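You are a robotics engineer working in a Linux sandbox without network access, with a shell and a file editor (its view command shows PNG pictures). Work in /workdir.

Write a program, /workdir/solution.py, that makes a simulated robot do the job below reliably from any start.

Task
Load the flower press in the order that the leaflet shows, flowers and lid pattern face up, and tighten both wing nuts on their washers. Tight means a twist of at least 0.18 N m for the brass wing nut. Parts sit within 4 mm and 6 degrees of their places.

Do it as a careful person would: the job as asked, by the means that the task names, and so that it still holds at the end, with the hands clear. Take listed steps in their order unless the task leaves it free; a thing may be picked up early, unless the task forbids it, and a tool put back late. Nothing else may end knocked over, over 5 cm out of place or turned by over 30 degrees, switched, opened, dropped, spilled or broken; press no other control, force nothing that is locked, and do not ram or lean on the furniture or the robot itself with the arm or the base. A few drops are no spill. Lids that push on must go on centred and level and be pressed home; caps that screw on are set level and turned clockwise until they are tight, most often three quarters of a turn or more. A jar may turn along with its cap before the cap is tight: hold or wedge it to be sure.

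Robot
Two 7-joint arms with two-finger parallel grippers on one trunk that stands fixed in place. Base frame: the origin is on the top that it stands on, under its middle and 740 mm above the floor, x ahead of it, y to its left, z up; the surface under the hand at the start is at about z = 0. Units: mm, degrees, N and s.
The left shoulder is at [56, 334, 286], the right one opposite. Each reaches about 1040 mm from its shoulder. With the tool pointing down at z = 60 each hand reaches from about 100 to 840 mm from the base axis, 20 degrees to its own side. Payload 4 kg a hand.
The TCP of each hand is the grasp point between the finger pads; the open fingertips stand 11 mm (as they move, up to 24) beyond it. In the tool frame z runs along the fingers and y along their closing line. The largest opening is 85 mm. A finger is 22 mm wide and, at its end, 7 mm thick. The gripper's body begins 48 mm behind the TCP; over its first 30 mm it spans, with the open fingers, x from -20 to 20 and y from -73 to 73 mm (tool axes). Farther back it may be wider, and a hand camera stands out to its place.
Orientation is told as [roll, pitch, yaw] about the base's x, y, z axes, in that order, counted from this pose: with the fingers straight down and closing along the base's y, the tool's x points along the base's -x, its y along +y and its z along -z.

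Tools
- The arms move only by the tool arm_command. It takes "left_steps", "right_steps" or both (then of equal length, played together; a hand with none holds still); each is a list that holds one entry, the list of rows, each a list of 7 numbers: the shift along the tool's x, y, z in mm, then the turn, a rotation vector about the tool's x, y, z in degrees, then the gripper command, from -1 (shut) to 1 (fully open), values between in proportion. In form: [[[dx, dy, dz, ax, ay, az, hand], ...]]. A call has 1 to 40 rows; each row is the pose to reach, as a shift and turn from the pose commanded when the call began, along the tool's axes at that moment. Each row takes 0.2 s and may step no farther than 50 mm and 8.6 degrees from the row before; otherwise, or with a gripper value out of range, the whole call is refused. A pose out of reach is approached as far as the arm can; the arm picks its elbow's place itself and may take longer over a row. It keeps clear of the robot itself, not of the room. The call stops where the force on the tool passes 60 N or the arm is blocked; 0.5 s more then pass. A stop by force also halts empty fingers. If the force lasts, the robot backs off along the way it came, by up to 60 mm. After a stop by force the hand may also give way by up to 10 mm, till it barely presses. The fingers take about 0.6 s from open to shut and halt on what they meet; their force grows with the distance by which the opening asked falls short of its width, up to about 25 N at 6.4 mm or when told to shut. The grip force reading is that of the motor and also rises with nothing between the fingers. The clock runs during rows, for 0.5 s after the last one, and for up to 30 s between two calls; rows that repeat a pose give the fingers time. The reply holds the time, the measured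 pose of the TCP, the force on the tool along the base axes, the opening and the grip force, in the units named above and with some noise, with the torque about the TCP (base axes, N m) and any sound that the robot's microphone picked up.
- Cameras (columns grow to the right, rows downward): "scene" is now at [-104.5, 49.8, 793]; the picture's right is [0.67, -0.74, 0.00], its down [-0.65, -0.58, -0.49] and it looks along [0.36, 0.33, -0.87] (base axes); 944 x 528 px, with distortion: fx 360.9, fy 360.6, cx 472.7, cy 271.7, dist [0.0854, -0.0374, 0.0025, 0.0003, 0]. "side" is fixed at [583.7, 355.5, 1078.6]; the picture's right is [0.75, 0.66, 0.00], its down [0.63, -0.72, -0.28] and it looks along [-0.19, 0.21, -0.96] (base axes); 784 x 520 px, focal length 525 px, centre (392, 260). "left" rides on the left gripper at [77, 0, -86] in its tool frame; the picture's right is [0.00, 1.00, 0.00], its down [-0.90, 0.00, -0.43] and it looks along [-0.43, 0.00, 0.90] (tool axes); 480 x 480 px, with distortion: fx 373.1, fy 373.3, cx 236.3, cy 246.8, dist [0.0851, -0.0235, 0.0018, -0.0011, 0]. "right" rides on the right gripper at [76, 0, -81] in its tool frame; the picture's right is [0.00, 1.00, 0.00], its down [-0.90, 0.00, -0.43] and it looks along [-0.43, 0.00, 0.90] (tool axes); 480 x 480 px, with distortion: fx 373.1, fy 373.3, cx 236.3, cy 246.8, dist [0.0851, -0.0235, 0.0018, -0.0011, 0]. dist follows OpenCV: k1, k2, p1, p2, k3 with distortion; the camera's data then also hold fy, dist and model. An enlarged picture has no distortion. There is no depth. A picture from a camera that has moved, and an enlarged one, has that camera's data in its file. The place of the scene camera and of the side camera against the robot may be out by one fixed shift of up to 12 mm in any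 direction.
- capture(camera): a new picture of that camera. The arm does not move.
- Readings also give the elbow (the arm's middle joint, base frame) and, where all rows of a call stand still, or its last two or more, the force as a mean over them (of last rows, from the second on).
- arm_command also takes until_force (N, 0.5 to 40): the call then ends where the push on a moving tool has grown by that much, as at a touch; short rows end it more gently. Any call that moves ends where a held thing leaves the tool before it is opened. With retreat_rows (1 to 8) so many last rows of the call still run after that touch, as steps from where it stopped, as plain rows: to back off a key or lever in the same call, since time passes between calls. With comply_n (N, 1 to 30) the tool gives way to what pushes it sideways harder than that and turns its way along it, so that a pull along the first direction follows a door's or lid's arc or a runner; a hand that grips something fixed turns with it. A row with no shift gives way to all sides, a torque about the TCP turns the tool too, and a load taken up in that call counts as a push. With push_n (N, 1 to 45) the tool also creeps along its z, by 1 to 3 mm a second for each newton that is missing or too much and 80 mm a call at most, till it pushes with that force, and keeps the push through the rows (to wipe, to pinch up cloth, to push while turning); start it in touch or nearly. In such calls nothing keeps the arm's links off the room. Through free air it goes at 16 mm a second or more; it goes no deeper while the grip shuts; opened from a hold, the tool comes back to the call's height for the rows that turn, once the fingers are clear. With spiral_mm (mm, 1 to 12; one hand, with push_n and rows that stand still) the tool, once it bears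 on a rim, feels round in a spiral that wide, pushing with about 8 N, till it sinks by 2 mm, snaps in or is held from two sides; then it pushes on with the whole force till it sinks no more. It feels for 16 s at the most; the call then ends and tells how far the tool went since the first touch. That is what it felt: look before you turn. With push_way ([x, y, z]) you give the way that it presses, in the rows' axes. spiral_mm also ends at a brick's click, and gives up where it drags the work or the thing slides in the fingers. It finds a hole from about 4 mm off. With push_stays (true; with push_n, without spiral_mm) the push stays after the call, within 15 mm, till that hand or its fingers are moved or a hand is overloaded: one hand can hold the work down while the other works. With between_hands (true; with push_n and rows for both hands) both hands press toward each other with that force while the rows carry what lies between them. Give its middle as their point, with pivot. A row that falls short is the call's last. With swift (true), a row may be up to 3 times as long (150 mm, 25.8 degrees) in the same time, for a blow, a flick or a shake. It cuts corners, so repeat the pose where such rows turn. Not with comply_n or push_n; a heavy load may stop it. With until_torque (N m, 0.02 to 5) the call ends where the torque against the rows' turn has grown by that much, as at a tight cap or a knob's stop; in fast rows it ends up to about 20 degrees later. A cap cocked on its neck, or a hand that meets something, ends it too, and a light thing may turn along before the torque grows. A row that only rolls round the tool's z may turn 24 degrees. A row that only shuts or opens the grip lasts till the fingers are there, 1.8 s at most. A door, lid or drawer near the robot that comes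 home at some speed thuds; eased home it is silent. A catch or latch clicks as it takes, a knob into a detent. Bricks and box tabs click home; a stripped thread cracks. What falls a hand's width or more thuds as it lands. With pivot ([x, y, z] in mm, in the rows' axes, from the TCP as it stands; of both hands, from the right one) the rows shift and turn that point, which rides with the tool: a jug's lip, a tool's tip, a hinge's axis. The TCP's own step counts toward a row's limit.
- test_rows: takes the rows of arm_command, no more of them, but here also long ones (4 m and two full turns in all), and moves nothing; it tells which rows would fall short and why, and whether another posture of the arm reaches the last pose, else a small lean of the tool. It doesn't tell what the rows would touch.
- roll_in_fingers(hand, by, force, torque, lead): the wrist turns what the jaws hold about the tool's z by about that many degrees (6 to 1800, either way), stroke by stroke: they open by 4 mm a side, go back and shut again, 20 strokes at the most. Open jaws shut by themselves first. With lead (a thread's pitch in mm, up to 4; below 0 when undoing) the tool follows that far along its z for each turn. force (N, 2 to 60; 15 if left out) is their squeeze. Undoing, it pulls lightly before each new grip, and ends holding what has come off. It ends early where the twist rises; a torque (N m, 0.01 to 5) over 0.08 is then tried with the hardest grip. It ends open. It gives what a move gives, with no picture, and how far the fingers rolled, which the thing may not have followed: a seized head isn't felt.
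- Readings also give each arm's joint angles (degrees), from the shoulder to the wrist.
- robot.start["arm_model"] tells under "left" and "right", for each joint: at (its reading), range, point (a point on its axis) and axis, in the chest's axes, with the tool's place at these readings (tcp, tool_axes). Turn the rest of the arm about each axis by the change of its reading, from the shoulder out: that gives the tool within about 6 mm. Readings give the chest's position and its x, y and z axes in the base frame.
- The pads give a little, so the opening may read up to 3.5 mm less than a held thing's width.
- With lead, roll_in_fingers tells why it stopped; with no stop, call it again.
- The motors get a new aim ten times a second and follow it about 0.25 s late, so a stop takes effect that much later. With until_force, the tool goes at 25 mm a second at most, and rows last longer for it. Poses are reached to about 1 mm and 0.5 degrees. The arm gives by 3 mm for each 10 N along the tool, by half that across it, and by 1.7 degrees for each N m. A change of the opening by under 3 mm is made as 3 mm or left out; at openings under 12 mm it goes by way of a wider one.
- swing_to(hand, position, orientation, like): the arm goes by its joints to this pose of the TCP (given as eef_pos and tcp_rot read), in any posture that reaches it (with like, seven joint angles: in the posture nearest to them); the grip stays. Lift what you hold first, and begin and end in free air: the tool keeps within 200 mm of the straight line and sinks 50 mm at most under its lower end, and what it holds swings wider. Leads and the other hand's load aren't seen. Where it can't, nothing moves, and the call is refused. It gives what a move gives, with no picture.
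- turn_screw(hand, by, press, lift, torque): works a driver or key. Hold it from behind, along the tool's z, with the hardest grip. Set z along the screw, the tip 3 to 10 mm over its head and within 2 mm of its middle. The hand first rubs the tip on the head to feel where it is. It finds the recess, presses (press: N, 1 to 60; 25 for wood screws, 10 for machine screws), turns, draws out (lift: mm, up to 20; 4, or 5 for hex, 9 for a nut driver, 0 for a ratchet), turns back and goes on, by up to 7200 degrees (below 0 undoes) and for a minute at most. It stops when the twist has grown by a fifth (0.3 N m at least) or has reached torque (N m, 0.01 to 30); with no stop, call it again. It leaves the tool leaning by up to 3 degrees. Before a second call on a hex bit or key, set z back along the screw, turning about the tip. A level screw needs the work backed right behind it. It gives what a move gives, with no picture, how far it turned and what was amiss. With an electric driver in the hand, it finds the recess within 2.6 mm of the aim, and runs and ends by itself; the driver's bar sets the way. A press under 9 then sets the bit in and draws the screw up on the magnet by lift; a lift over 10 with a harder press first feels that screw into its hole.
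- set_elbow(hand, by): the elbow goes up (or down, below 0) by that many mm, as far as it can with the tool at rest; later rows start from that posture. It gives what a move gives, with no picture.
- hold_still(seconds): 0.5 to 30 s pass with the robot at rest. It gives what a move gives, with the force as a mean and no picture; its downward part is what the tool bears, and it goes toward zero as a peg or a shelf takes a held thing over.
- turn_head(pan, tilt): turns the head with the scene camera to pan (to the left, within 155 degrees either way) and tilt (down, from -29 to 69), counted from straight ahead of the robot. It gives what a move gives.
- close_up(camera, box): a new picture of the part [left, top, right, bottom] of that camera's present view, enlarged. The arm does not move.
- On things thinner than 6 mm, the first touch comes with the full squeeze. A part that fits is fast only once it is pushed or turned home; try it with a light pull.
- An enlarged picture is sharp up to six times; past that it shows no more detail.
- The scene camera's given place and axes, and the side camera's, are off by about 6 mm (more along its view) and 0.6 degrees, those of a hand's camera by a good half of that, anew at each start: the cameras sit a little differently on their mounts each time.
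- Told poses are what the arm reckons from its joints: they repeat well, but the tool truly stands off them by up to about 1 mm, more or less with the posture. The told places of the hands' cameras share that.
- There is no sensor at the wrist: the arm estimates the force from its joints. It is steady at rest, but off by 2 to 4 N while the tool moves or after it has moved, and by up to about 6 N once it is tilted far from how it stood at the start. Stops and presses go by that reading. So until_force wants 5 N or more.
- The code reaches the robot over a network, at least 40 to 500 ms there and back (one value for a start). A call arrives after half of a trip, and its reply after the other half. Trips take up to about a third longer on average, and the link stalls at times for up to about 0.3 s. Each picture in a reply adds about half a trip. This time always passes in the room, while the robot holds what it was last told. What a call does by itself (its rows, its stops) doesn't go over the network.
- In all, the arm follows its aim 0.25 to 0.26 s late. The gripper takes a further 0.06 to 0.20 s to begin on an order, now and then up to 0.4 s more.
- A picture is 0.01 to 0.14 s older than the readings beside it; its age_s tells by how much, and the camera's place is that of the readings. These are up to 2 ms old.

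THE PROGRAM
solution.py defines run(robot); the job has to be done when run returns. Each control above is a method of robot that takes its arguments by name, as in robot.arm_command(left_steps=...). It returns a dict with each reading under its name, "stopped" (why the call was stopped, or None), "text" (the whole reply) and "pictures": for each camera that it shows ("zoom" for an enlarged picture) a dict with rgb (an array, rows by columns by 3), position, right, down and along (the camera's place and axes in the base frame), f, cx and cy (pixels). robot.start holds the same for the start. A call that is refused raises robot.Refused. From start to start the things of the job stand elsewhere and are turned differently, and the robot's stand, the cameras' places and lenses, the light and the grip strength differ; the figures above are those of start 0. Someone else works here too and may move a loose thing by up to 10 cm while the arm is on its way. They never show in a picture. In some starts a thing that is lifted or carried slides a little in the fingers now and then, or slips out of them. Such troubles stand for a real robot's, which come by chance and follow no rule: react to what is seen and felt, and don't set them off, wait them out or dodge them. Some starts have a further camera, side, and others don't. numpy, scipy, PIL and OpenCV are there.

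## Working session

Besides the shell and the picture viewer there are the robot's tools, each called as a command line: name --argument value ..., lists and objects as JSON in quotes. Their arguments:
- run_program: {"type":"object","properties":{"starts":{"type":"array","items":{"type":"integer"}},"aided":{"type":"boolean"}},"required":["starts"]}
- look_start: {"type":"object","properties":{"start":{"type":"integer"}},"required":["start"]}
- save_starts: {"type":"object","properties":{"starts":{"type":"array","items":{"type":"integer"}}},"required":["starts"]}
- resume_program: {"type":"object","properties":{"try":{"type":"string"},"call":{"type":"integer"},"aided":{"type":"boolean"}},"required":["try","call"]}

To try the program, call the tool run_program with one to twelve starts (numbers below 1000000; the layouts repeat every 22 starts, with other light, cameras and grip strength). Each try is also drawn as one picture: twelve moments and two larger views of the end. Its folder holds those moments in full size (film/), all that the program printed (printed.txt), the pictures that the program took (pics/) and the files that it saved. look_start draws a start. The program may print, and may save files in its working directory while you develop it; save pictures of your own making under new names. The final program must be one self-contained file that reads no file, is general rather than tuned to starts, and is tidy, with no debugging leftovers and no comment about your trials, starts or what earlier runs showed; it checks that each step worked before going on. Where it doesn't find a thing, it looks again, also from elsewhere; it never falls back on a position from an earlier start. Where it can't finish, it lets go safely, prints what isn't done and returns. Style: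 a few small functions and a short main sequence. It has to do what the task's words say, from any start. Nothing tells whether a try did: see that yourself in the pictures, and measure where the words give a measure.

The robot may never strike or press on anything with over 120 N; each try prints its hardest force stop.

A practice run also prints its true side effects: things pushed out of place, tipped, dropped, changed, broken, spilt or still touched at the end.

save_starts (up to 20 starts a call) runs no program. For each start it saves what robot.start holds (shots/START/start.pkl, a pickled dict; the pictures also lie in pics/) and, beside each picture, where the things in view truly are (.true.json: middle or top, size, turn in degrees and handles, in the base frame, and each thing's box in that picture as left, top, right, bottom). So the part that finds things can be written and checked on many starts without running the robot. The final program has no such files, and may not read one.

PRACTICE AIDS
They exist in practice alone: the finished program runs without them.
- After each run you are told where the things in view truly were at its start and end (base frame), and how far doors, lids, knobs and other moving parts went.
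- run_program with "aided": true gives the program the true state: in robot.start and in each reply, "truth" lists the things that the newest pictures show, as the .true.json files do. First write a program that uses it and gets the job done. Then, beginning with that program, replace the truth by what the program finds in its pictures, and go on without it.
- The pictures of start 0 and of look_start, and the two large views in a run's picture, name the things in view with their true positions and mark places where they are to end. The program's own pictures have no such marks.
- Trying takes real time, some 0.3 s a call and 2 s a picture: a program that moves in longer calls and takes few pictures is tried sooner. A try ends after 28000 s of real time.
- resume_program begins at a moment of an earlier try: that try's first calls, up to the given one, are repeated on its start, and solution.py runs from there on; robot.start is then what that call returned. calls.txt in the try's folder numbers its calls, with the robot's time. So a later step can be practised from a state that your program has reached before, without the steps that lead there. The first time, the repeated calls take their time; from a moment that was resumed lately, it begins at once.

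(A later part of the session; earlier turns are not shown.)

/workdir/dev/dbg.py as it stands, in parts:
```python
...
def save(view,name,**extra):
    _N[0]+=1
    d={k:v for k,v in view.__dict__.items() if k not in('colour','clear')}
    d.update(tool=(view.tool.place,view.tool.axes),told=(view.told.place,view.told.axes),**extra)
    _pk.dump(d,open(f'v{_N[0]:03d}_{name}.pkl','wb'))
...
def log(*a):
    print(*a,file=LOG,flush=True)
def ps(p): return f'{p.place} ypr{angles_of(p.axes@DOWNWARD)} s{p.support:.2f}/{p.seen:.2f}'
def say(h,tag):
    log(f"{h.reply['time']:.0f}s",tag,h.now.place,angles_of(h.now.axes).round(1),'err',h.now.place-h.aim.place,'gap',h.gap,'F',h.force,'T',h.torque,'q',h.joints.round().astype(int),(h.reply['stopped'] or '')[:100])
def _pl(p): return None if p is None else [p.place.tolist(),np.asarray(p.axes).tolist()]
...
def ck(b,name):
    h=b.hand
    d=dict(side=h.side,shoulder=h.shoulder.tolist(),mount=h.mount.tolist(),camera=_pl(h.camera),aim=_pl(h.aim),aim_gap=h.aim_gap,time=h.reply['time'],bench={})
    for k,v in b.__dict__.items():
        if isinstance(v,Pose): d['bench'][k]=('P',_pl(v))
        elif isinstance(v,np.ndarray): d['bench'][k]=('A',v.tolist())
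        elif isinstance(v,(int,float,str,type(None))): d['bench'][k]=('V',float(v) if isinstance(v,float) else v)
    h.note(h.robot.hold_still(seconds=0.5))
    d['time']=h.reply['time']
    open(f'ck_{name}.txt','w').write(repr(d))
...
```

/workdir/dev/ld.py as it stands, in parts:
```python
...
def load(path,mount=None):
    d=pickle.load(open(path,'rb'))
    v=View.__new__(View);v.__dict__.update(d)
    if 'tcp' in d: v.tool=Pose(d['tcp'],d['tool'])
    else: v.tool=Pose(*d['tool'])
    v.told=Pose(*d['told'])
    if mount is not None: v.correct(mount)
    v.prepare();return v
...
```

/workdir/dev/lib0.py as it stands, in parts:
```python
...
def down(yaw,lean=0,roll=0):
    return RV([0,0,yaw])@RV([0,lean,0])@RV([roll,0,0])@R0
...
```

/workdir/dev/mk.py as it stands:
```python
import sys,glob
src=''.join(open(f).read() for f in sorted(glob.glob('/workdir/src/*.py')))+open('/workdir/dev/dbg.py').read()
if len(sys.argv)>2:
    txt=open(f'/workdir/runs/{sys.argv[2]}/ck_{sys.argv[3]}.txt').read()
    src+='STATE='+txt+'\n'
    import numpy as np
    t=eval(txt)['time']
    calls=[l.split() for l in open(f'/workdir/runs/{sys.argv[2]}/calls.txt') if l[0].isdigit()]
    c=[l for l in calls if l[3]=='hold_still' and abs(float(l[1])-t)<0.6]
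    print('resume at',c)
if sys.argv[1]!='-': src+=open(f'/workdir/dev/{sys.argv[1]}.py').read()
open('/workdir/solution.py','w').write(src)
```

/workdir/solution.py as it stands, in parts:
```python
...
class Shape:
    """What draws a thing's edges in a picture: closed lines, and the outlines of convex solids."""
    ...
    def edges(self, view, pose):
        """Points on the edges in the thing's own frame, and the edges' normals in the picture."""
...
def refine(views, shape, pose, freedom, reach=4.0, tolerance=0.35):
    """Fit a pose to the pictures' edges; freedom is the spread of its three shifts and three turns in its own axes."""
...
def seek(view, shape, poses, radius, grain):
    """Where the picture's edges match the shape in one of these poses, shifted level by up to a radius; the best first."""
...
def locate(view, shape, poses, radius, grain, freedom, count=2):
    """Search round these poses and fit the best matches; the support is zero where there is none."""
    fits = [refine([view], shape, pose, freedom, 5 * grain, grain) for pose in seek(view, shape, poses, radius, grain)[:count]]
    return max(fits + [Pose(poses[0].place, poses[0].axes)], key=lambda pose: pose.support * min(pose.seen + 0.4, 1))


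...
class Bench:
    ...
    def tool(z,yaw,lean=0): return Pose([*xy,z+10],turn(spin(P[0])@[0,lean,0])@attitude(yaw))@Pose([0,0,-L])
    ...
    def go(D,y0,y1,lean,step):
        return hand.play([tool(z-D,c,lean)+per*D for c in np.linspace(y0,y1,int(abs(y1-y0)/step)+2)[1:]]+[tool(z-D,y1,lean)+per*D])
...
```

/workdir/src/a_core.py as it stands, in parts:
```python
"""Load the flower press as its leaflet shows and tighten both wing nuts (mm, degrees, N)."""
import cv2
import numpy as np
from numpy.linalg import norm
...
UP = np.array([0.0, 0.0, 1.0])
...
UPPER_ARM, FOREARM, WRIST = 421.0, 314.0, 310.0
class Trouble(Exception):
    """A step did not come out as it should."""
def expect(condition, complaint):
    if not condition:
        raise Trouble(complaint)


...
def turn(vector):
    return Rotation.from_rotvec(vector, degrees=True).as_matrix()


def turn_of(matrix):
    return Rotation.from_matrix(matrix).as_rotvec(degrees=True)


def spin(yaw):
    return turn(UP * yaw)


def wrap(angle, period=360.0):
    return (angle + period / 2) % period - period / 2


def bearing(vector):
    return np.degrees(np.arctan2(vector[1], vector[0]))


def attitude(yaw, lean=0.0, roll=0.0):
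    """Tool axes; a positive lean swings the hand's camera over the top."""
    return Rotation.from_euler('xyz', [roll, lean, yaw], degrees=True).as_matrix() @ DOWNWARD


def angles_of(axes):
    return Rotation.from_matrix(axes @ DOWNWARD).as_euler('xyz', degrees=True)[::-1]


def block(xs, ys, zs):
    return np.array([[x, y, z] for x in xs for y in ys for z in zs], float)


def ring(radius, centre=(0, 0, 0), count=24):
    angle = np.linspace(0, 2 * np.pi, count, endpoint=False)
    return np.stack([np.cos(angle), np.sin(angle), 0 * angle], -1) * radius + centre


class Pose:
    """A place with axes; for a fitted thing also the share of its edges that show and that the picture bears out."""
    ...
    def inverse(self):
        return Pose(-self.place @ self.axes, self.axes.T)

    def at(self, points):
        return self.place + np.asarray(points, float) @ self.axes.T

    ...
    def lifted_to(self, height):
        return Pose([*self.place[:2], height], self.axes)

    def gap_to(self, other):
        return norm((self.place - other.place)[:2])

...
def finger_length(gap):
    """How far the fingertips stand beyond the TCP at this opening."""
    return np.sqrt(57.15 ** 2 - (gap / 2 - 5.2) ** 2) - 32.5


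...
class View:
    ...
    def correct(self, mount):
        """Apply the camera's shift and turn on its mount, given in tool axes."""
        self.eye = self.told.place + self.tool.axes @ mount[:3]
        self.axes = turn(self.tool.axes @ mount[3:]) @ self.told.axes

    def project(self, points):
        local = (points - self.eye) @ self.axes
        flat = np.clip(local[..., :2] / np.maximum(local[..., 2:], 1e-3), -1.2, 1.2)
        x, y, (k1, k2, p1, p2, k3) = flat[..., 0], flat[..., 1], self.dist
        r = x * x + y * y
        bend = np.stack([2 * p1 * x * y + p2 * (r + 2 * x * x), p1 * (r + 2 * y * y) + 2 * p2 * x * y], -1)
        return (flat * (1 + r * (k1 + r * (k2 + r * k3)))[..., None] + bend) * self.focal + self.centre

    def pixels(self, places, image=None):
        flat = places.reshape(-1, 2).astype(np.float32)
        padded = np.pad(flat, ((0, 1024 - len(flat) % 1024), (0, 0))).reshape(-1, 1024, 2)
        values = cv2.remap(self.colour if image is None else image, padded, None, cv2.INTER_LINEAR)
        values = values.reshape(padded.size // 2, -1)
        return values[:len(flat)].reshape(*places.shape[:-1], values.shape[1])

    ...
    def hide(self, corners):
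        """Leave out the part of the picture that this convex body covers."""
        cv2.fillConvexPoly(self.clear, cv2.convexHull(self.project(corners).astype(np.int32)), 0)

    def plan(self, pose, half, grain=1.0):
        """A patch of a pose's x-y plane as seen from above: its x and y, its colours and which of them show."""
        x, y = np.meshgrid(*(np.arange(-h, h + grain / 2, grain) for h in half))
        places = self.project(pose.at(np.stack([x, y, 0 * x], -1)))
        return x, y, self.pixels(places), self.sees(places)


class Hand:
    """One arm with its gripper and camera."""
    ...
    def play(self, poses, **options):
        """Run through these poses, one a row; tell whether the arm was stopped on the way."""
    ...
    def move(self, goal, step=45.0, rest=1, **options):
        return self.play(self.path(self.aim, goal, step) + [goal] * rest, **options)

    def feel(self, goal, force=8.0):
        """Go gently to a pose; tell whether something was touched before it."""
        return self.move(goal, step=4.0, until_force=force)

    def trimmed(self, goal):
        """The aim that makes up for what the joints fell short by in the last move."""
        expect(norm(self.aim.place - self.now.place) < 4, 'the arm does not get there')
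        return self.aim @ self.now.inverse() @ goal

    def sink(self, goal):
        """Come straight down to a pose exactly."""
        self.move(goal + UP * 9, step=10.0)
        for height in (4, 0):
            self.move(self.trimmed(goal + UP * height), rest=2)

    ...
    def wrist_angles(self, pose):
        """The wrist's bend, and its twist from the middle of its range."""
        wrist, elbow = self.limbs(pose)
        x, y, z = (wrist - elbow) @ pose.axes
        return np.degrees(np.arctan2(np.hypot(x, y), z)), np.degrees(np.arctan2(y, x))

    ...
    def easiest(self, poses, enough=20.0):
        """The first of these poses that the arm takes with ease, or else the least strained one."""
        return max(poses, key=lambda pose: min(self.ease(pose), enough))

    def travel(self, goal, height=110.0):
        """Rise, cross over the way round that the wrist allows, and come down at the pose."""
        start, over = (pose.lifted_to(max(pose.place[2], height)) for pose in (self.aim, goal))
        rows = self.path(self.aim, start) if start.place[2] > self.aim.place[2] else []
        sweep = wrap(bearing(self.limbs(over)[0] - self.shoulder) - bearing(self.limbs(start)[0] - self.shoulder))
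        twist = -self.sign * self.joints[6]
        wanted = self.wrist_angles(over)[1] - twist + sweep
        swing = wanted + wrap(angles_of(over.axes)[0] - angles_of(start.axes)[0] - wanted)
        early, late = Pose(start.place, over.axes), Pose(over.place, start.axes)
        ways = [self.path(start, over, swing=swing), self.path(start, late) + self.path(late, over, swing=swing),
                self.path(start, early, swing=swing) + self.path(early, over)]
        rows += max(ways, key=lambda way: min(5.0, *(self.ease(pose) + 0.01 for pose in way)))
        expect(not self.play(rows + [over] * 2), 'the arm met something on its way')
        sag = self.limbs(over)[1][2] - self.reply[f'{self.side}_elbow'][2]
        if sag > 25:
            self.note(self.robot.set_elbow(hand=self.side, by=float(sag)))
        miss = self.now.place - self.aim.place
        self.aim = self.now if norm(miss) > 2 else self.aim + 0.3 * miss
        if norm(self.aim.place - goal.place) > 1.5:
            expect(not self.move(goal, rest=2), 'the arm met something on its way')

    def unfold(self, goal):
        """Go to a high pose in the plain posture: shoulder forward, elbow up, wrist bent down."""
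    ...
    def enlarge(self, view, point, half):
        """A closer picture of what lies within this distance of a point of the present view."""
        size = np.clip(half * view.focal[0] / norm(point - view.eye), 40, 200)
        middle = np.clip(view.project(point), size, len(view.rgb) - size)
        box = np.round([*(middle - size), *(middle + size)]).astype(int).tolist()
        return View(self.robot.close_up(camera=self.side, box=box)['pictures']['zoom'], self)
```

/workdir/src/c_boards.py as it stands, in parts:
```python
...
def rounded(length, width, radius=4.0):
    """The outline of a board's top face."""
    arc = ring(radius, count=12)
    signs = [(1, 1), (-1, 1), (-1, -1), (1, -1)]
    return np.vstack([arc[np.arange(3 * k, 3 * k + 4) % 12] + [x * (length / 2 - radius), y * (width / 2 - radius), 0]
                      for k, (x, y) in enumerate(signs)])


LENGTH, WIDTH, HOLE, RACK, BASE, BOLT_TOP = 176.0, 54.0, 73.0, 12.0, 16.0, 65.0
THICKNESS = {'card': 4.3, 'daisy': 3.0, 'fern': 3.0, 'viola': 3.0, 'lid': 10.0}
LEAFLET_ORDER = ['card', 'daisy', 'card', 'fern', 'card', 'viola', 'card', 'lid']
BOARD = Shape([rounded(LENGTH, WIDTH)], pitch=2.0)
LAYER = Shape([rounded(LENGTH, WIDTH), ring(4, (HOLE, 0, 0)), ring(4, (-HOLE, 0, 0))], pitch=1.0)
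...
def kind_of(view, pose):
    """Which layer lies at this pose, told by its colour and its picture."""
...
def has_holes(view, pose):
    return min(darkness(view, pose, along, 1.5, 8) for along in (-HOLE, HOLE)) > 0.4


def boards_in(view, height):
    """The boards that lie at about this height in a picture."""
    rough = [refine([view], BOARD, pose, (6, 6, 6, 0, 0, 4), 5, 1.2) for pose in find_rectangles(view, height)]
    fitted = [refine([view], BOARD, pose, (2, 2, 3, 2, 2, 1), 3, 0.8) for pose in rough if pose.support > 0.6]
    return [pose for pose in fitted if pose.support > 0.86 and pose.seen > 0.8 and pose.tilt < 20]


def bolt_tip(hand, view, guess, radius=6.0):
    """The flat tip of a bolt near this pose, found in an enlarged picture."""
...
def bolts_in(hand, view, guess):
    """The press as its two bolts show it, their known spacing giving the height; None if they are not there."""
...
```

```bash
cd /workdir
cp -r src old/src_ctx3a
cat > src/d_bench.py <<'EOF'


# Keeping track of the work

class Bench:
    """What is known of the work, and the looks that keep it up to date."""

    def __init__(self, hand):
        self.hand, self.press, self.top, self.bolts_bare = hand, None, BASE, True
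        self.layers, self.stacks, self.misses = [], [], []
        self.open_side = np.zeros(3)
        self.held, self.load, self.way_back = None, None, None

    def bolt(self, end, height=BOLT_TOP):
        return self.press @ Pose([end * HOLE, 0, height])

    def clearance(self, points):
        """How far the nearest of these points stays beside the press."""
        return norm(np.maximum(np.abs(self.press.inverse().at(points))[..., :2] - [LENGTH / 2, WIDTH / 2], 0), axis=-1).min()

    def merit(self, pose):
        """How well a pose suits the arm and keeps wrist and camera off the leaflet, which stands behind the washers."""
        overhang = -np.array([[0, 0, -WRIST], self.hand.camera.place]) @ pose.axes.T @ self.open_side
        return min(self.hand.ease(pose), 12) - max(overhang.max() - 20, 0) / 12

    def look(self):
        view = self.hand.look()
        if self.held:
            view.hide((view.tool @ self.held).at(self.load))
        return view

    def look_at(self, point, distance):
        """Look down at a point with as little turning of the hand as the arm's reach allows."""
        hand, yaw = self.hand, angles_of(self.hand.aim.axes)[0]
        turns = sorted(((k, lean) for k in range(-180, 180, 20) for lean in (10, 0, 22, -12, 35)),
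                       key=lambda turn: abs(turn[0]) + 5 * abs(turn[1] - 8))
        goal = hand.easiest(hand.stance(point, attitude(yaw + k, lean), distance) for k, lean in turns)
        hand.unfold(goal) if distance > 400 else hand.travel(goal)
        return self.look()

    def take_in(self, view):
        """Note the loose layers that a picture shows, and the boards that may be the press."""
        for pose in boards_in(view, BASE) + (boards_in(view, self.top) if self.top > BASE + 10 else []):
            self.layers = [(kind, known) for kind, known in self.layers if known.gap_to(pose) > 25]
            shaft = bolt(BOLT_TOP - self.top)
            shafts = np.mean([refine([view], shaft, pose @ Pose([x, 0, BOLT_TOP - self.top]), (1, 1, 0, 0, 0, 0), 1.5, 0.7).support
                              for x in (-HOLE, HOLE)])
            holed = has_holes(view, pose)
            log('  board', kind_of(view, pose), ps(pose), round(shafts, 2), holed)
            if holed and not (self.press and self.press.gap_to(pose) < 4):
                self.layers.append((kind_of(view, pose), pose))
            if abs(pose.place[2] - self.top) < 15 and (shafts > (0.65 if holed else 0.4) or not self.bolts_bare):
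                self.stacks.append(Pose([*pose.place[:2], 0], spin(pose.yaw), shafts))

    def survey(self, found, near=None):
        """Look over the arm's side of the table, first round a likely place, until the thing is found."""
        hand = self.hand
        spots = [hand.shoulder * [1, 1, 0] + spin(hand.sign * angle) @ [radius, 0, 15]
                 for angle, radius in ((25, 520), (55, 300), (-5, 520), (45, 680), (80, 450), (15, 720), (20, 280))]
        for spot, distance in ([] if near is None else [(near, 380)]) + [(spot, 480) for spot in spots]:
            result = found(self.look_at(spot, distance))
            if result:
                return result
        raise Trouble('not all that is needed can be seen')

    def press_in(self, view, guess):
        """The press near this pose, by its bolts while they are bare and then by its lid; None if it is not there."""
        board = refine([view], BOARD, guess + UP * self.top, (8, 8, 6 * self.bolts_bare, 0, 0, 3), 10, 0.8)
        log('top', ps(board))
        if board.support < 0.6:
            return None
        if self.bolts_bare:
            return bolts_in(self.hand, view, board.lifted_to(guess.place[2]))
        return board + UP * -self.top if board.support > 0.8 else None

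    def measure_press(self, guess):
        """Look at the press past both sides of the fingers; tell the picture if it is there."""
        hand, back = self.hand, Pose([-30, 0, -80])
        yaw = 90 * np.sign(wrap(angles_of(hand.aim.axes)[0] - guess.yaw) + 1e-6)
        hand.travel(hand.easiest(guess @ Pose(UP * BOLT_TOP, attitude(yaw + flip)) @ back for flip in (0, 180)))
        view = self.look()
        press = self.press_in(view, guess)
        if not press:
            return None
        turned_round = self.press and abs(wrap(press.yaw - self.press.yaw)) > 90
        self.press = press.turned(UP * 180) if turned_round else press
        self.layers = [(kind, known) for kind, known in self.layers if known.gap_to(press) > 4]
        return view

    def find_press(self):
        """Measure the press where it was, or search for it; tell the last picture of it."""
        def found(view):
            self.stacks = []
            self.take_in(view)
            guesses = sorted(self.stacks, key=lambda pose: -pose.support)
            return next(filter(None, map(self.measure_press, guesses)), None)

        return self.press and self.measure_press(self.press) or self.survey(found, self.press and self.press.place)

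    def calibrate(self):
        """Find how the camera sits on its mount by looking at the bolts from several sides."""
        self.find_press()
        hand, views, goals = self.hand, [], []
        stances = [self.press @ Pose(UP * BOLT_TOP, attitude(yaw, lean)) @ Pose([0, 0, -back]) for yaw, lean, back in
                   ((0, 0, 50), (0, -15, 130), (90, 20, 110), (180, 0, 50), (180, 15, 130), (270, -10, 110))]
        ends = block([-HOLE, HOLE], [0], [BOLT_TOP])
        for stance in sorted((pose for pose in stances if hand.ease(pose) > 0), key=lambda pose: hand.wrist_angles(pose)[1]):
            hand.travel(stance)
            view = hand.look()
            press = self.press_in(view, self.press.lifted_to(0))
            if press:
                views.append(view)
                goals.append(view.project(press.at(ends)))
        expect(len(views) > 3, 'the press is not where it was')

        def misfit(values):
            points = Pose([*values[6:8], 0], spin(values[8])).at(ends)
            for view in views:
                view.correct(values[:6])
            errors = [(view.project(points) - goal).ravel() * 2 for view, goal in zip(views, goals)]
            return np.concatenate(errors + [values[:6] / [3, 3, 3, 0.5, 0.5, 0.5]])

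        fit = optimize.least_squares(misfit, [*hand.mount, *self.press.place[:2], self.press.yaw], loss='soft_l1')
        log('mount', fit.x, 'misfit', np.abs(fit.fun).mean(), np.abs(fit.fun).max(), len(views))
        expect(np.abs(fit.fun).max() < 6, 'the press has moved between the looks')
        hand.mount, self.press = fit.x[:6], Pose([*fit.x[6:8], 0], spin(fit.x[8]))

    def pinch(self, thing, corners, grip, width, slack):
        """Close the open fingers on a thing and lift it a little; they may bear on something this far above the grip."""
        hand = self.hand
        tips = grip.at(block([-11, 11], [-width / 2, width / 2], [finger_length(width)]))
        grip = grip + UP * max(0.5 - tips[:, 2].min(), 0)
        hand.move(grip @ Pose([0, 0, -22]))
        if hand.feel(hand.trimmed(grip)):
            say(hand, 'touched')
            self.misses.append(grip)
            expect(hand.now.place[2] - grip.place[2] < slack, 'the fingers met something beside the part')
            hand.move(hand.aim + UP * 0.6)
        hand.grip(0)
        say(hand, 'gripped')
        self.held, self.load, self.way_back = hand.now.inverse() @ thing, corners, hand.aim + UP
        hand.move(hand.aim + UP * 14, step=7)
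        expect(self.holds(), 'the fingers closed on nothing')

    def holds(self):
        return self.held is not None and self.hand.gap > 2

    def measure_held(self, view, shape, freedom, grain):
        """Find how the held thing sits in the fingers, allowing for a slide or a swing about their closing line."""
        expect(self.holds(), 'the part has slipped out of the fingers')
        pads, best = Pose([0, 0, finger_length(self.hand.gap) - 4]), Pose(UP)
        for slide, pitch in ((slide, pitch) for slide in (0, 1, -1) for pitch in (0, 7, -7, 15, -15, 25, -25)):
            guess = view.tool @ pads @ Pose([slide * 20 * grain, 0, 0], turn([0, pitch, 0])) @ pads.inverse() @ self.held
            pose = refine([view], shape, guess, freedom, 16 * grain, 1.5 * grain)
            pose = refine([view], shape, pose, np.array(freedom) / 2, 4 * grain, grain)
            best = max(best, pose, key=lambda fit: fit.support * (fit.seen > 0.2))
            if best.support > 0.85:
                break
        log('held', ps(self.held.inverse() @ view.tool.inverse() @ best)[:-11], round(best.support, 2), round(best.seen, 2), self.hand.gap, slide, pitch)
        if best.support <= 0.85:
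            save(view, 'heldbad', guess=_pl(view.tool @ self.held))
        expect(best.support > 0.7, 'the part sits badly in the fingers')
        self.held = view.tool.inverse() @ best

    def release(self, gap):
        self.hand.grip(gap)
        self.held = None

    def recover(self):
        """Put back what the fingers hold, and rise clear of the work."""
        hand = self.hand
        hand.aim = hand.now if norm(hand.aim.place - hand.now.place) > 3 and hand.reply['stopped'] else hand.aim
        if self.holds():
            hand.travel(self.way_back + UP * 30)
            hand.feel(self.way_back)
        self.release(hand.gap + 16 if hand.aim_gap < 1 else hand.aim_gap)
        hand.move(hand.aim.lifted_to(max(hand.aim.place[2], 140)))
EOF
cat > src/e_layers.py <<'EOF'


# Loading the layers

def edge_grip(layer, thickness, lean, flip):
    """The tool's pose that holds a layer by the middle of its long edges."""
    dip = thickness + 1.5 - 6 * abs(np.sin(np.radians(lean)))
    return layer @ Pose([0, 0, -dip], attitude(flip, lean)) @ Pose([0, 0, -finger_length(WIDTH)])


def easiest_grip(bench, layer, thickness):
    """How well the arm can take a layer and bring it to the press, and with which lean and from which end."""
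    hand, seat = bench.hand, bench.press + UP * (bench.top + thickness)

    def ease(pose, lean, flip):
        grip = edge_grip(pose, thickness, lean, flip)
        return min(hand.ease(grip), hand.ease(grip.lifted_to(105)))

    return max((min(ease(layer, lean, flip), max(ease(seat, lean, 0), ease(seat, lean, 180)), 16.0)
                - abs(lean) / 10 + ease(layer, lean, flip) / 1000, lean, flip) for lean in range(-36, 37, 6) for flip in (0, 180))


def find_layer(bench, kind):
    """Hover over a loose layer of this kind; tell its pose and the pose that grips it."""
    hand, thickness, last = bench.hand, THICKNESS[kind], None

    def found(view):
        bench.take_in(view)
        return kind in dict(bench.layers)

    for _ in range(4):
        if kind not in dict(bench.layers):
            bench.survey(found, last and last.place)
        last = max((pose for k, pose in bench.layers if k == kind), key=lambda pose: easiest_grip(bench, pose, thickness))
        bench.layers = [(k, known) for k, known in bench.layers if known is not last]
        _, lean, flip = easiest_grip(bench, last, thickness)
        hand.travel(edge_grip(last, thickness, lean, flip) @ Pose([0, 0, -110]))
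        view = hand.look()
        pose = refine([view], LAYER, last, (8, 8, 6, 0, 0, 4), 9)
        pose = refine([view], LAYER, pose, (2, 2, 3, 2, 2, 1), 2, 0.5)
        log('layer', kind, ps(pose), kind_of(view, pose), lean, flip)
        if pose.support > 0.75 and kind_of(view, pose) == kind and has_holes(view, pose):
            pose = pose if pose.tilt > 2 else Pose(pose.place, spin(pose.yaw))
            return pose, edge_grip(pose, thickness, lean, flip)
        save(view, 'layerbad', guess=_pl(last))
        bench.take_in(view)
    raise Trouble(f'no {kind} layer is to be found')


def check_layer(bench):
    """Measure how the layer sits in the fingers; tell the picture."""
    view = bench.hand.look()
    bench.measure_held(view, LAYER, (5, 1.5, 3, 1.5, 4, 1.5), 0.4)
    return view


def thread_layer(bench, thickness):
    """Lower the held layer over both bolts and let it go on the stack."""
    hand = bench.hand

    def tool_at(height, flip):
        return bench.press @ Pose([0, 0, height + thickness], spin(flip)) @ bench.held.inverse()

    bench.find_press()
    flip = max((0, 180), key=lambda flip: min(hand.ease(tool_at(z, flip)) for z in (bench.top, BOLT_TOP + 15)))
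    hand.travel(tool_at(BOLT_TOP + 15, flip))
    check_layer(bench)
    hand.sink(tool_at(BOLT_TOP + 2, flip))
    touched = hand.feel(hand.trimmed(tool_at(BOLT_TOP - thickness - 7, flip)))
    say(hand, 'entered')
    view = check_layer(bench)
    layer = bench.press.inverse() @ view.tool @ bench.held
    log('through', ps(layer)[:-11])
    holes = layer.at(block([-HOLE, HOLE], [0], [-thickness]))
    expect(not touched and holes[:, 2].max() < BOLT_TOP - 2.5, 'the layer caught on a bolt')
    near = max(bench.bolt(-1), bench.bolt(1), key=lambda tip: tip.place @ view.tool.axes[:, 0])
    tip = bolt_tip(hand, view, near, 3.0)
    log('tip', (tip.place - near.place) @ bench.press.axes, round(tip.support, 2))
    expect(tip.support > 0.6, 'the bolts have not come through the layer')
    fingertips = bench.held.inverse().at(block([-11, 11], [0], [finger_length(WIDTH)]))
    hand.feel(hand.trimmed(tool_at(bench.top + 0.7 - min(fingertips[:, 2].min() + thickness, 0), flip)))
    say(hand, 'down')
    bench.release(72)


def load_layer(bench, kind):
    """Take a layer up by its long edges and put it on the stack."""
    bench.hand.grip(72)
    layer, grip = find_layer(bench, kind)
    bench.pinch(layer, block([-90, 90], [-29, 29], [0, -THICKNESS[kind]]), grip, WIDTH, 0)
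    check_layer(bench)
    thread_layer(bench, THICKNESS[kind])


def layer_is_on(bench, kind):
    """Whether a layer of this kind now lies face up on the stack, over both bolts; if so the stack has grown by it."""
    view = bench.find_press()
    seat = bench.press + UP * (bench.top + THICKNESS[kind])
    board = refine([view], BOARD, seat, (1, 1, 3, 0, 0, 1), 3, 0.6)
    off = (seat.inverse() @ board).place
    log('ON?', kind, kind_of(view, board), off, round(board.support, 2))
    if board.support < 0.8 or kind_of(view, board) != kind or norm(off[:2]) > 3 or abs(off[2]) > 2.5:
        save(view, 'noton', guess=_pl(seat))
        return False
    bench.top += THICKNESS[kind]
    return True
EOF
cat > src/f_small.py <<'EOF'


# Seeing the washers and the wing nuts

WASHER_WIDTH, WASHER_THICKNESS, DECK, RIB = 20.0, 2.0, 8.0, 15.0
RIM = ring(WASHER_WIDTH / 2, UP * WASHER_THICKNESS, 48)
WASHER_CORNERS = np.vstack([RIM, RIM * [1, 1, 0]])
WASHER = Shape([RIM, ring(3.4, UP * WASHER_THICKNESS)], [WASHER_CORNERS], pitch=0.5)
HARDWARE_BLOCK = Shape([rounded(190, 44, 1)], pitch=2.0)

SPAN, HUB_HEIGHT, LEAD_IN, PITCH = 34.0, 10.0, 4.0, 1.0
WING = np.array([(x, y, z) for x, z in ((4.8, 1.7), (12, 4.5), (16.5, 10), (17, 14.9), (15, 18), (11, 18), (4.8, 9))
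                 for y in (-1.7, 1.7)])
HUB = np.vstack([ring(6.95, count=36), ring(6, UP * HUB_HEIGHT, 36)])
NUT = Shape([ring(6, UP * HUB_HEIGHT), ring(3.25, UP * HUB_HEIGHT)], [HUB, WING, WING * [-1, 1, 1]], pitch=0.5)
NUT_CORNERS = np.vstack(NUT.solids)
NUT_MIDDLE = UP * 9


def ground_point(view, pixel, height):
    """Where the ray through a pixel meets a level plane."""
    ray = view.axes @ np.append((np.array(pixel) - view.centre) / view.focal, 1)
    return view.eye + ray * (height - view.eye[2]) / ray[2]


def slid_to(view, point, height):
    """The point at this height that shows at the same place of the picture."""
    return view.eye + (point - view.eye) * (height - view.eye[2]) / (point[2] - view.eye[2])


def looks_grey(view, washer):
    face = washer.at(ring(6.5, UP * WASHER_THICKNESS))
    return np.ptp(np.log(np.median(view.pixels(view.project(face)), axis=0) + 8)) < 0.4


def washer_in(view, point, radius=8.0):
    """The steel washer near this point; its pose is that of its underside."""
    pose = locate(view, WASHER, [Pose(point)], radius, 0.4, (2, 2, 6, 0, 0, 0))
    pose = refine([view], WASHER, pose, (1, 1, 6, 0, 0, 0), 0.8, 0.2) if pose.support else pose
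    pose.support *= looks_grey(view, pose)
    return pose


def brass_spots(view):
    """The middles of nut-sized patches of brass colour, the largest first, taken to lie on the table."""
    centre = ground_point(view, (240, 200), 7)
    x, y, colours, shows = view.plan(Pose(centre), [min(norm(centre - view.eye), 400)] * 2)
    red, green, blue = np.moveaxis(np.log(colours + 6), -1, 0)
    brass = shows & (green - blue > 0.5) & (green - blue > 1.2 * (red - green))
    labels, _ = ndimage.label(ndimage.binary_dilation(brass, iterations=4))
    sizes = np.bincount(labels[brass], minlength=1)
    return [centre + [x[labels == k].mean(), y[labels == k].mean(), 0] for k in np.argsort(-sizes) if 12 < sizes[k] < 900][:8]


def nut_in(view, point, radius=14.0, known=None):
    """The wing nut near this point, lying or standing; its pose is that of its seating face."""
    lying = [Pose(point, spin(yaw) @ turn([95, 0, 0])) @ Pose(-NUT_MIDDLE) for yaw in range(0, 360, 12)]
    standing = [Pose(point, spin(yaw)) @ Pose(-NUT_MIDDLE) for yaw in range(0, 180, 12)]
    rough = seek(view, NUT, lying, radius + 9, 0.5)[:2] + seek(view, NUT, standing, radius, 0.5)[:1]
    rough += [pose.turned([tip, 0, 0]) for pose in rough[:1] for tip in (-16, 12)] + ([known] if known else [])
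    fits = [refine([view], NUT, pose, (4, 4, 4, 6, 6, 6), 2.5, 0.4) for pose in rough]
    fits = [refine([view], NUT, pose, (4, 4, 4, 6, 6, 6), 1.0, 0.25) for pose in fits if pose.support > 0.4]
    return max(fits + [Pose(point)], key=lambda pose: pose.support * min(pose.seen + 0.4, 1))


def resting_place(bench, view, spot):
    """Where a spot that was taken to be on the table really is if the press covers it; None if it is on a bolt."""
    on_lid = slid_to(view, spot, bench.top + 6)
    if min(Pose(on_lid).gap_to(bench.bolt(end)) for end in (-1, 1)) < 20:
        return None
    return on_lid if bench.clearance(on_lid) == 0 else spot


def close_look(bench, point, half):
    """An enlarged picture round a point, less what the press hides of it."""
    close = bench.hand.enlarge(bench.hand.look(), point, half)
    if bench.clearance(point) > 0:
        close.hide(bench.press.at(block([-89, 89], [-28, 28], [BASE, bench.top + 1])))
    return close


def check_part(bench, shape):
    """Measure how a washer or a nut sits in the fingers; tell the picture."""
    view = bench.hand.look()
    close = bench.hand.enlarge(view, (view.tool @ bench.held).at(bench.load.mean(0)), 23)
    bench.measure_held(close, shape, (2, 2, 2, 5, 5, 5), 0.18)
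    return view


def put_on_bolt(bench, end, shape, depth):
    """Lower the held washer or nut over a bolt, to this far under its tip, and let it go."""
    hand = bench.hand
    bench.find_press()
    tip, axes = bench.bolt(end), spin((hand.aim @ bench.held).yaw)

    def tool_at(height):
        return Pose(tip.place + UP * height, axes) @ bench.held.inverse()

    for nudge in (0, 0.9, -0.9):
        hand.travel(tool_at(28))
        view = check_part(bench, shape)
        tip = bolt_tip(hand, view, bench.bolt(end), 4.0)
        log('tip', tip.place - bench.bolt(end).place, round(tip.support, 2))
        expect(tip.support > 0.6, 'the bolt is not where it was')
        tip = tip + hand.aim.axes[:, 0] * nudge
        hand.sink(tool_at(2))
        hand.feel(hand.trimmed(tool_at(-depth)), 6)
        say(hand, 'lowered')
        check_part(bench, shape)
        part = hand.now @ bench.held
        log('part', part.place - tip.place, round(part.tilt, 1))
        if part.place[2] < tip.place[2] - 2 and part.gap_to(tip) < 2:
            return bench.release(hand.gap + 12)
    raise Trouble('the part does not go over the bolt')
EOF
cat > src/g_washers.py <<'EOF'


# Fitting the washers

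def loose_washer(bench, view):
    """A washer of this picture that is not on a bolt, turned along the block that it lies on."""
    for spot in seek(view, WASHER, [Pose(ground_point(view, (240, 200), RIB))], 330, 1.0):
        place = resting_place(bench, view, spot.place)
        if spot.support > 0.35 and looks_grey(view, spot) and place is not None:
            washer = washer_in(bench.hand.enlarge(view, place, 20), place)
            log('washer?', round(spot.support, 2), ps(washer))
            if washer.support > 0.75:
                under = slid_to(view, washer.place, RIB) + UP * (DECK - RIB)
                deck = locate(view, HARDWARE_BLOCK, [Pose(under, spin(yaw)) for yaw in range(0, 180, 3)], 32, 1.0, (2, 2, 0, 0, 0, 3))
                log('deck', ps(deck))
                return Pose(washer.place, deck.axes)
    return None


def rim_grip(washer, flip):
    """The grip on a washer's rim that keeps the fingers beside the rib under it."""
    return washer @ Pose(UP * -1.5, attitude(90 + flip)) @ Pose([0, 0, -finger_length(WASHER_WIDTH)])


def fit_washer(bench, end):
    """Find a washer, take it by its rim and put it on a bolt."""
    hand = bench.hand
    hand.grip(WASHER_WIDTH + 12)
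    washer = bench.survey(lambda view: loose_washer(bench, view), bench.press.place)
    if not bench.open_side.any():
        way = (bench.press.place - washer.place) * [1, 1, 0]
        bench.open_side = way / norm(way)
    flip = max((0, 180), key=lambda flip: bench.merit(rim_grip(washer, flip)))
    hand.travel(rim_grip(washer, flip) @ Pose([0, 0, -50]))
    seen = washer_in(close_look(bench, washer.place, 22), washer.place, 10)
    log('washer', ps(seen))
    expect(seen.support > 0.7, 'the washer is not where it was')
    washer = Pose(seen.place, washer.axes)
    bench.pinch(washer, WASHER_CORNERS, rim_grip(washer, flip), WASHER_WIDTH, 2.8)
    check_part(bench, WASHER)
    put_on_bolt(bench, end, WASHER, BOLT_TOP - bench.top - 2.5)


def washer_is_on(bench, end):
    """Whether a washer lies flat on the lid round this bolt."""
    view = bench.find_press()
    seat = bench.bolt(end, bench.top)
    washer = washer_in(bench.hand.enlarge(view, seat.place, 18), seat.place, 4)
    log('WASHER ON?', washer.place - seat.place, round(washer.support, 2))
    return washer.support > 0.6 and norm(washer.place - seat.place) < 3
EOF
cat > src/h_nuts.py <<'EOF'


# Standing a wing nut up and setting it on its bolt

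def loose_nut(bench, view):
    """A nut of this picture that is not on a bolt; one that lies on the lid comes first."""
    places = [resting_place(bench, view, spot) for spot in brass_spots(view)]
    for place in sorted((place for place in places if place is not None), key=lambda place: bench.clearance(place) > 0):
        nut = nut_in(bench.hand.enlarge(view, place, 36), place)
        log('nut?', place, ps(nut))
        if nut.support > 0.6 and nut.seen > 0.7:
            return nut
    return None


def settled(bench, view, nut):
    """The nut's pose slid along the line of sight until it rests on the surface that it is nearest to."""
    low = nut.at(NUT_CORNERS)[:, 2].min()
    drop = min((level - low for level in (0, DECK, bench.press.place[2] + bench.top)), key=abs)
    return Pose(slid_to(view, nut.place, nut.place[2] + drop), nut.axes) if abs(drop) < 3 else nut


def close_in(bench, nut, grip_for):
    """Hover a little way behind the grip for a nut, and measure the nut until both agree."""
    for _ in range(3):
        grip = grip_for(nut)
        expect(bench.hand.ease(grip) > -3, 'the nut is out of reach as it lies')
        bench.hand.travel(grip @ Pose([0, 0, -50]))
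        close = close_look(bench, nut.at(NUT_MIDDLE), 32)
        seen = nut_in(close, nut.at(NUT_MIDDLE), 12, nut)
        log('nut', ps(seen))
        if seen.support < 0.8:
            save(close, 'nutbad', guess=_pl(nut))
        expect(seen.support > 0.6, 'the nut is not where it was')
        nut = settled(bench, close, seen if seen.axes[:, 0] @ nut.axes[:, 0] > 0 else seen.turned(UP * 180))
        change = grip.inverse() @ grip_for(nut)
        if norm(change.place) < 6 and norm(turn_of(change.axes)) < 8:
            return nut
    raise Trouble('the nut does not keep still')


def top_grip(nut, twist):
    """The grip from above, turned by this much from the line of the wings; also the width and the depth that it takes."""
    corners, axes = nut.at(NUT_CORNERS), attitude(nut.yaw + 90 + twist)
    across = corners @ axes[:, 1]
    middle = (corners[across < across.min() + 1].mean(0) + corners[across > across.max() - 1].mean(0)) / 2
    tips = max(corners[:, 2].min() + 1.2, middle[2] - 8)
    return Pose([*middle[:2], tips + finger_length(np.ptp(across))], axes), np.ptp(across), middle[2] - tips


def best_twist(bench, nut, twists):
    """The twist whose grip clears the press and has not failed before, as near to the line of the wings as may be."""
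    def worth(twist):
        grip, width, _ = top_grip(nut, twist)
        links = grip.at(block([-20, 0, 20], np.linspace(-1, 1, 13) * (width / 2 + 42), [0]))
        room = min(bench.clearance(links), 5) if nut.place[2] < bench.top - 5 else 5
        failed = any(grip.gap_to(miss) < 15 and abs(grip.axes[:, 1] @ miss.axes[:, 1]) > 0.8 for miss in bench.misses)
        return 10 * room - 20 * failed + bench.merit(grip) - abs(wrap(twist, 180)) / 20

    return max(twists, key=worth)


def take_from_above(bench, nut, twists):
    twist = best_twist(bench, nut, twists)
    log('twist', twist)
    bench.hand.grip(top_grip(nut, twist)[1] + 10)
    nut = close_in(bench, nut, lambda nut: top_grip(nut, twist)[0])
    grip, width, depth = top_grip(nut, twist)
    bench.pinch(nut, NUT_CORNERS, grip, width, depth - 1)


def leaning_grip(nut):
    """The grip on a lying nut's wing tips from which the hand can stand it up."""
    corner = Pose(nut.at(UP * 14.5), attitude(bearing(nut.axes[:, 2]), 50)).lifted_to(nut.at(NUT_CORNERS)[:, 2].min() + 1)
    return corner @ Pose([11, 0, -finger_length(SPAN)])


def over_lid(bench, end, axes):
    """The tool's pose with these axes that holds the nut just over the middle of the lid, a little towards one end."""
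    nut = Pose([0, 0, 0], axes) @ bench.held
    fingertips = block([-11, 11], [0], [finger_length(bench.hand.gap)]) @ axes.T
    low = np.vstack([nut.at(NUT_CORNERS), fingertips])[:, 2].min()
    return Pose(bench.press.at([15 * end, 0, bench.top + 0.6 - low]) - nut.at(NUT_MIDDLE) * [1, 1, 0], axes)


def set_down(bench, pose):
    """Lower the held nut to the lid and let it go; tell where it is."""
    hand = bench.hand
    hand.travel(pose + UP * 20)
    hand.feel(hand.trimmed(pose), 6)
    say(hand, 'set down')
    nut = hand.now @ bench.held
    expect(bench.holds(), 'the nut has slipped out of the fingers')
    bench.release(SPAN + 11)
    return nut


def carry_to_lid(bench, end, nut):
    """Bring a nut to the lid, with its wings to a side from which the hand can lean in."""
    take_from_above(bench, nut, range(0, 360, 30))
    bench.find_press()

    def worth(pose):
        laid = pose @ bench.held
        grips = [leaning_grip(Pose(laid.place, spin(play) @ laid.axes)) for play in (-20, 20) if laid.tilt > 45]
        return min(bench.merit(grip) for grip in grips + [pose]) + sum(bench.hand.ease(grip) for grip in grips) / 100

    return set_down(bench, max((over_lid(bench, end, attitude(yaw)) for yaw in range(0, 360, 10)), key=worth))


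def stand_up(bench, end, nut):
    """Take a nut that lies on the lid with the hand leaning one way, and set it down with the hand leaning the other."""
    nut = close_in(bench, nut, leaning_grip)
    bench.pinch(nut, NUT_CORNERS, leaning_grip(nut), SPAN, 2.5)
    check_part(bench, NUT)
    yaw, lean, _ = angles_of(bench.hand.aim.axes)
    lean = max(lean - (bench.hand.aim @ bench.held).tilt + 10, -40)
    poses = (over_lid(bench, end, attitude(yaw + k, lean)) for k in sorted(range(-180, 180, 15), key=abs))
    nut = set_down(bench, max(poses, key=bench.merit))
    return Pose(nut.place, spin(nut.yaw))


def fit_nut(bench, end):
    """Find a wing nut, get it upright and set it on a bolt."""
    nut = carry_to_lid(bench, end, bench.survey(lambda view: loose_nut(bench, view), bench.press.place))
    if nut.tilt > 45:
        nut = stand_up(bench, end, nut)
    take_from_above(bench, nut, (0, 180))
    check_part(bench, NUT)
    expect((bench.hand.aim @ bench.held).tilt < 15, 'the nut did not stay upright')
    bench.bolts_bare = False
    put_on_bolt(bench, end, NUT, LEAD_IN - 0.4)


def nut_on(bench, end):
    """The nut that stands on this bolt, or None."""
    view = bench.find_press()
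    guess = bench.bolt(end, BOLT_TOP - LEAD_IN - 3)
    nut = nut_in(bench.hand.enlarge(view, guess.at(NUT_MIDDLE), 28), guess.at(NUT_MIDDLE), 6)
    log('NUT ON?', ps(nut), nut.place - guess.place)
    return nut if nut.support > 0.6 and nut.tilt < 8 and nut.gap_to(guess) < 3 and nut.place[2] < BOLT_TOP - 2 else None


# Tightening

PUSH, TIGHT, LEAST_TIGHT = 40.0, 0.42, 0.27


def on_wings(nut, turned=0.0, depth=-1.5, lean=(0, 0, 0)):
    """The tool's pose with the wings between the fingertips, which are aimed this far under the top of the hub."""
    hub = Pose(nut.place + UP * (HUB_HEIGHT - depth), turn(lean) @ attitude(nut.yaw - turned))
    return hub @ Pose([0, 0, -finger_length(4)])


def reach_over(bench, end):
    """Measure the nut on a bolt from close by, and bring the open fingers round it with half a turn to go."""
    hand, nut = bench.hand, nut_on(bench, end)
    expect(nut, 'there is no nut on the bolt')
    flip = max((0, 180), key=lambda flip: min(hand.ease(on_wings(nut, flip + turned)) for turned in range(0, 181, 15)))
    nut = nut.turned(UP * flip)
    hand.grip(SPAN + 11)
    hand.travel(on_wings(nut) + UP * 45)
    nut = refine([close_look(bench, nut.at(NUT_MIDDLE), 26)], NUT, nut, (2, 2, 2, 2, 2, 4), 2.5, 0.25)
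    log('over', ps(nut))
    expect(nut.support > 0.6, 'the nut is not where it was')
    nut = Pose(nut.place, spin(nut.yaw))
    hand.sink(on_wings(nut))
    return nut


def shut_on_wings(hand):
    hand.grip(0)
    expect(2 < hand.gap < 6, 'the fingers have not shut on the wings')


def let_go_of_wings(hand, nut, turned):
    """Take the weight off before opening, and open wide before rising."""
    hand.move(on_wings(nut, turned, 1), step=6)
    hand.grip(SPAN + 11)


def swing_back(hand, nut):
    """Go back by half a turn with the fingers open; tell the nut's pose one stroke further down."""
    nut = nut + UP * -PITCH / 2
    hand.play([on_wings(nut, turned) for turned in (*np.linspace(180, 0, 9), 0)])
    return nut


def free_stroke(hand, nut):
    """Half a turn of a nut that runs freely, under a light push that keeps the press still."""
    shut_on_wings(hand)
    hand.play([on_wings(nut, turned, 5.5) for turned in (0, *np.linspace(0, 180, 9), 180)])
    say(hand, 'free')
    let_go_of_wings(hand, nut, 180)


def press_has_turned(bench):
    lid = bench.press + UP * bench.top
    seen = refine([bench.hand.look()], BOARD, lid, (3, 3, 0, 0, 0, 4), 6, 0.8)
    log('   lid', round(wrap(seen.yaw - lid.yaw), 1), round(seen.support, 2), round(seen.seen, 2))
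    return seen.support < 0.6 or abs(wrap(seen.yaw - lid.yaw)) > 5


def firm_stroke(bench, end, nut, twists):
    """Up to half a turn in small steps, noting the twist; tell whether the nut is tight.

    The hand bears down hard and leans towards the far end of the press, so that the table's friction holds it."""
    hand, give, lean = bench.hand, np.zeros(3), bench.press.axes[:, 1] * -3 * end
    shut_on_wings(hand)
    try:
        for turned in [0] * 5 + list(range(10, 181, 10)):
            give += (hand.force - UP * PUSH) / [3, 3, 4] * (0.3 if turned else 1)
            expect(not hand.move(on_wings(nut, turned, 0, lean) + give, step=4), 'the hand was stopped on the nut')
            twists += [hand.torque[2]] if turned else []
            log('  firm', turned, hand.force, hand.torque[2], give, hand.gap, round(wrap(angles_of(hand.now.axes)[0] - nut.yaw + turned), 1))
            if np.mean(twists[-3:]) > TIGHT:
                return True
            if turned and turned % 30 == 0 and press_has_turned(bench):
                expect(np.mean(twists[-3:]) > LEAST_TIGHT, 'the press turns along before the nut is tight')
                return True
        return False
    finally:
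        let_go_of_wings(hand, nut, turned)


def tighten_nut(bench, end):
    """Run a nut down its bolt and tighten it on its washer."""
    hand, twists = bench.hand, [0.0, 0.0]
    nut = reach_over(bench, end)
    seat = bench.press.place[2] + bench.top + WASHER_THICKNESS
    while min(nut.place[2], BOLT_TOP - LEAD_IN) > seat + 1.7 * PITCH:
        free_stroke(hand, nut)
        nut = swing_back(hand, nut)
    ck(bench, f'rundown{end}')
    for _ in range(7):
        if firm_stroke(bench, end, nut, twists):
            print(f'A wing nut is tight at {np.mean(twists[-3:]):.2f} N m.')
            bench.tight.add(end)
            return
        nut = swing_back(hand, nut)
    raise Trouble('the nut does not get tight')


def nut_is_tight(bench, end):
    """Whether this bolt's nut has taken the twist and sits down on its washer."""
    nut = end in bench.tight and nut_on(bench, end)
    return nut and nut.place[2] < bench.press.place[2] + bench.top + WASHER_THICKNESS + 2
EOF
cat > src/z_main.py <<'EOF'


# The job

def achieve(bench, act, is_done, item, tries=5):
    """Do a step until a look shows that it is done; tell whether it is."""
    acted = False
    for _ in range(tries):
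        try:
            if not acted:
                acted = True
                act(bench, item)
            if is_done(bench, item):
                return True
            acted = False
        except Trouble as trouble:
            print(f'Trying again: {trouble}.')
            log('TROUBLE', trouble, bench.hand.reply['time'], bench.hand.reply['stopped'])
            with contextlib.suppress(Trouble):
                bench.recover()
    return False


def steps_of_job():
    steps = [('find the press', lambda bench, _: bench.calibrate(), lambda bench, _: bench.hand.mount.any(), None)]
    steps += [(f'load layer {k + 1} ({kind})', load_layer, layer_is_on, kind) for k, kind in enumerate(LEAFLET_ORDER)]
    steps += [(f'fit the {name} washer', fit_washer, washer_is_on, end) for name, end in ENDS]
    for name, end in ENDS:
        steps += [(f'set on the {name} wing nut', fit_nut, nut_on, end), (f'tighten the {name} wing nut', tighten_nut, nut_is_tight, end)]
    return steps


def run(robot):
    side = 'left' if robot.start['pictures']['scene']['along'][1] > 0 else 'right'
    bench, steps = Bench(Hand(robot, side)), steps_of_job()
    while steps and achieve(bench, *steps[0][1:], tries=10):
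        log('DONE', steps[0][0], bench.hand.reply['time'])
        steps.pop(0)
        ck(bench, f'left{len(steps)}')
    bench.hand.move(bench.hand.aim.lifted_to(max(bench.hand.aim.place[2], 220)))
    print('Not done: ' + '; '.join(step[0] for step in steps) if steps else 'The press is loaded and both wing nuts are tight.')
EOF
python - <<'EOF'
def sub(f,a,b):
    s=open(f).read(); assert a in s,(f,a); open(f,'w').write(s.replace(a,b))
sub('src/a_core.py','import cv2\n','import contextlib\n\nimport cv2\n')
sub('src/a_core.py','def travel(self, goal, height=110.0)','def travel(self, goal, height=113.0)')
sub('src/c_boards.py',"'card': 4.3","'card': 4.4")
sub('src/c_boards.py',"BOARD = Shape","ENDS = [('first', -1), ('second', 1)]\nBOARD = Shape")
sub('src/d_bench.py',"self.open_side = np.zeros(3)","self.open_side, self.tight = np.zeros(3), set()")
sub('dev/dbg.py',"        elif isinstance(v,np.ndarray)","        elif isinstance(v,set): d['bench'][k]=('V',v)\n        elif isinstance(v,np.ndarray)")
EOF
cat > dev/lg.sh <<'EOF'
for d in "$@"; do echo "== $d $(grep -c '^DONE' $d/log.txt) $(grep '^DONE' $d/log.txt | tail -1) | $(tr '\n' ' ' < $d/printed.txt | cut -c1-600)"; done
EOF
python dev/mk.py -; python -c "import ast;ast.parse(open('solution.py').read())"; wc -l solution.py
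```

```text
1295 solution.py
```

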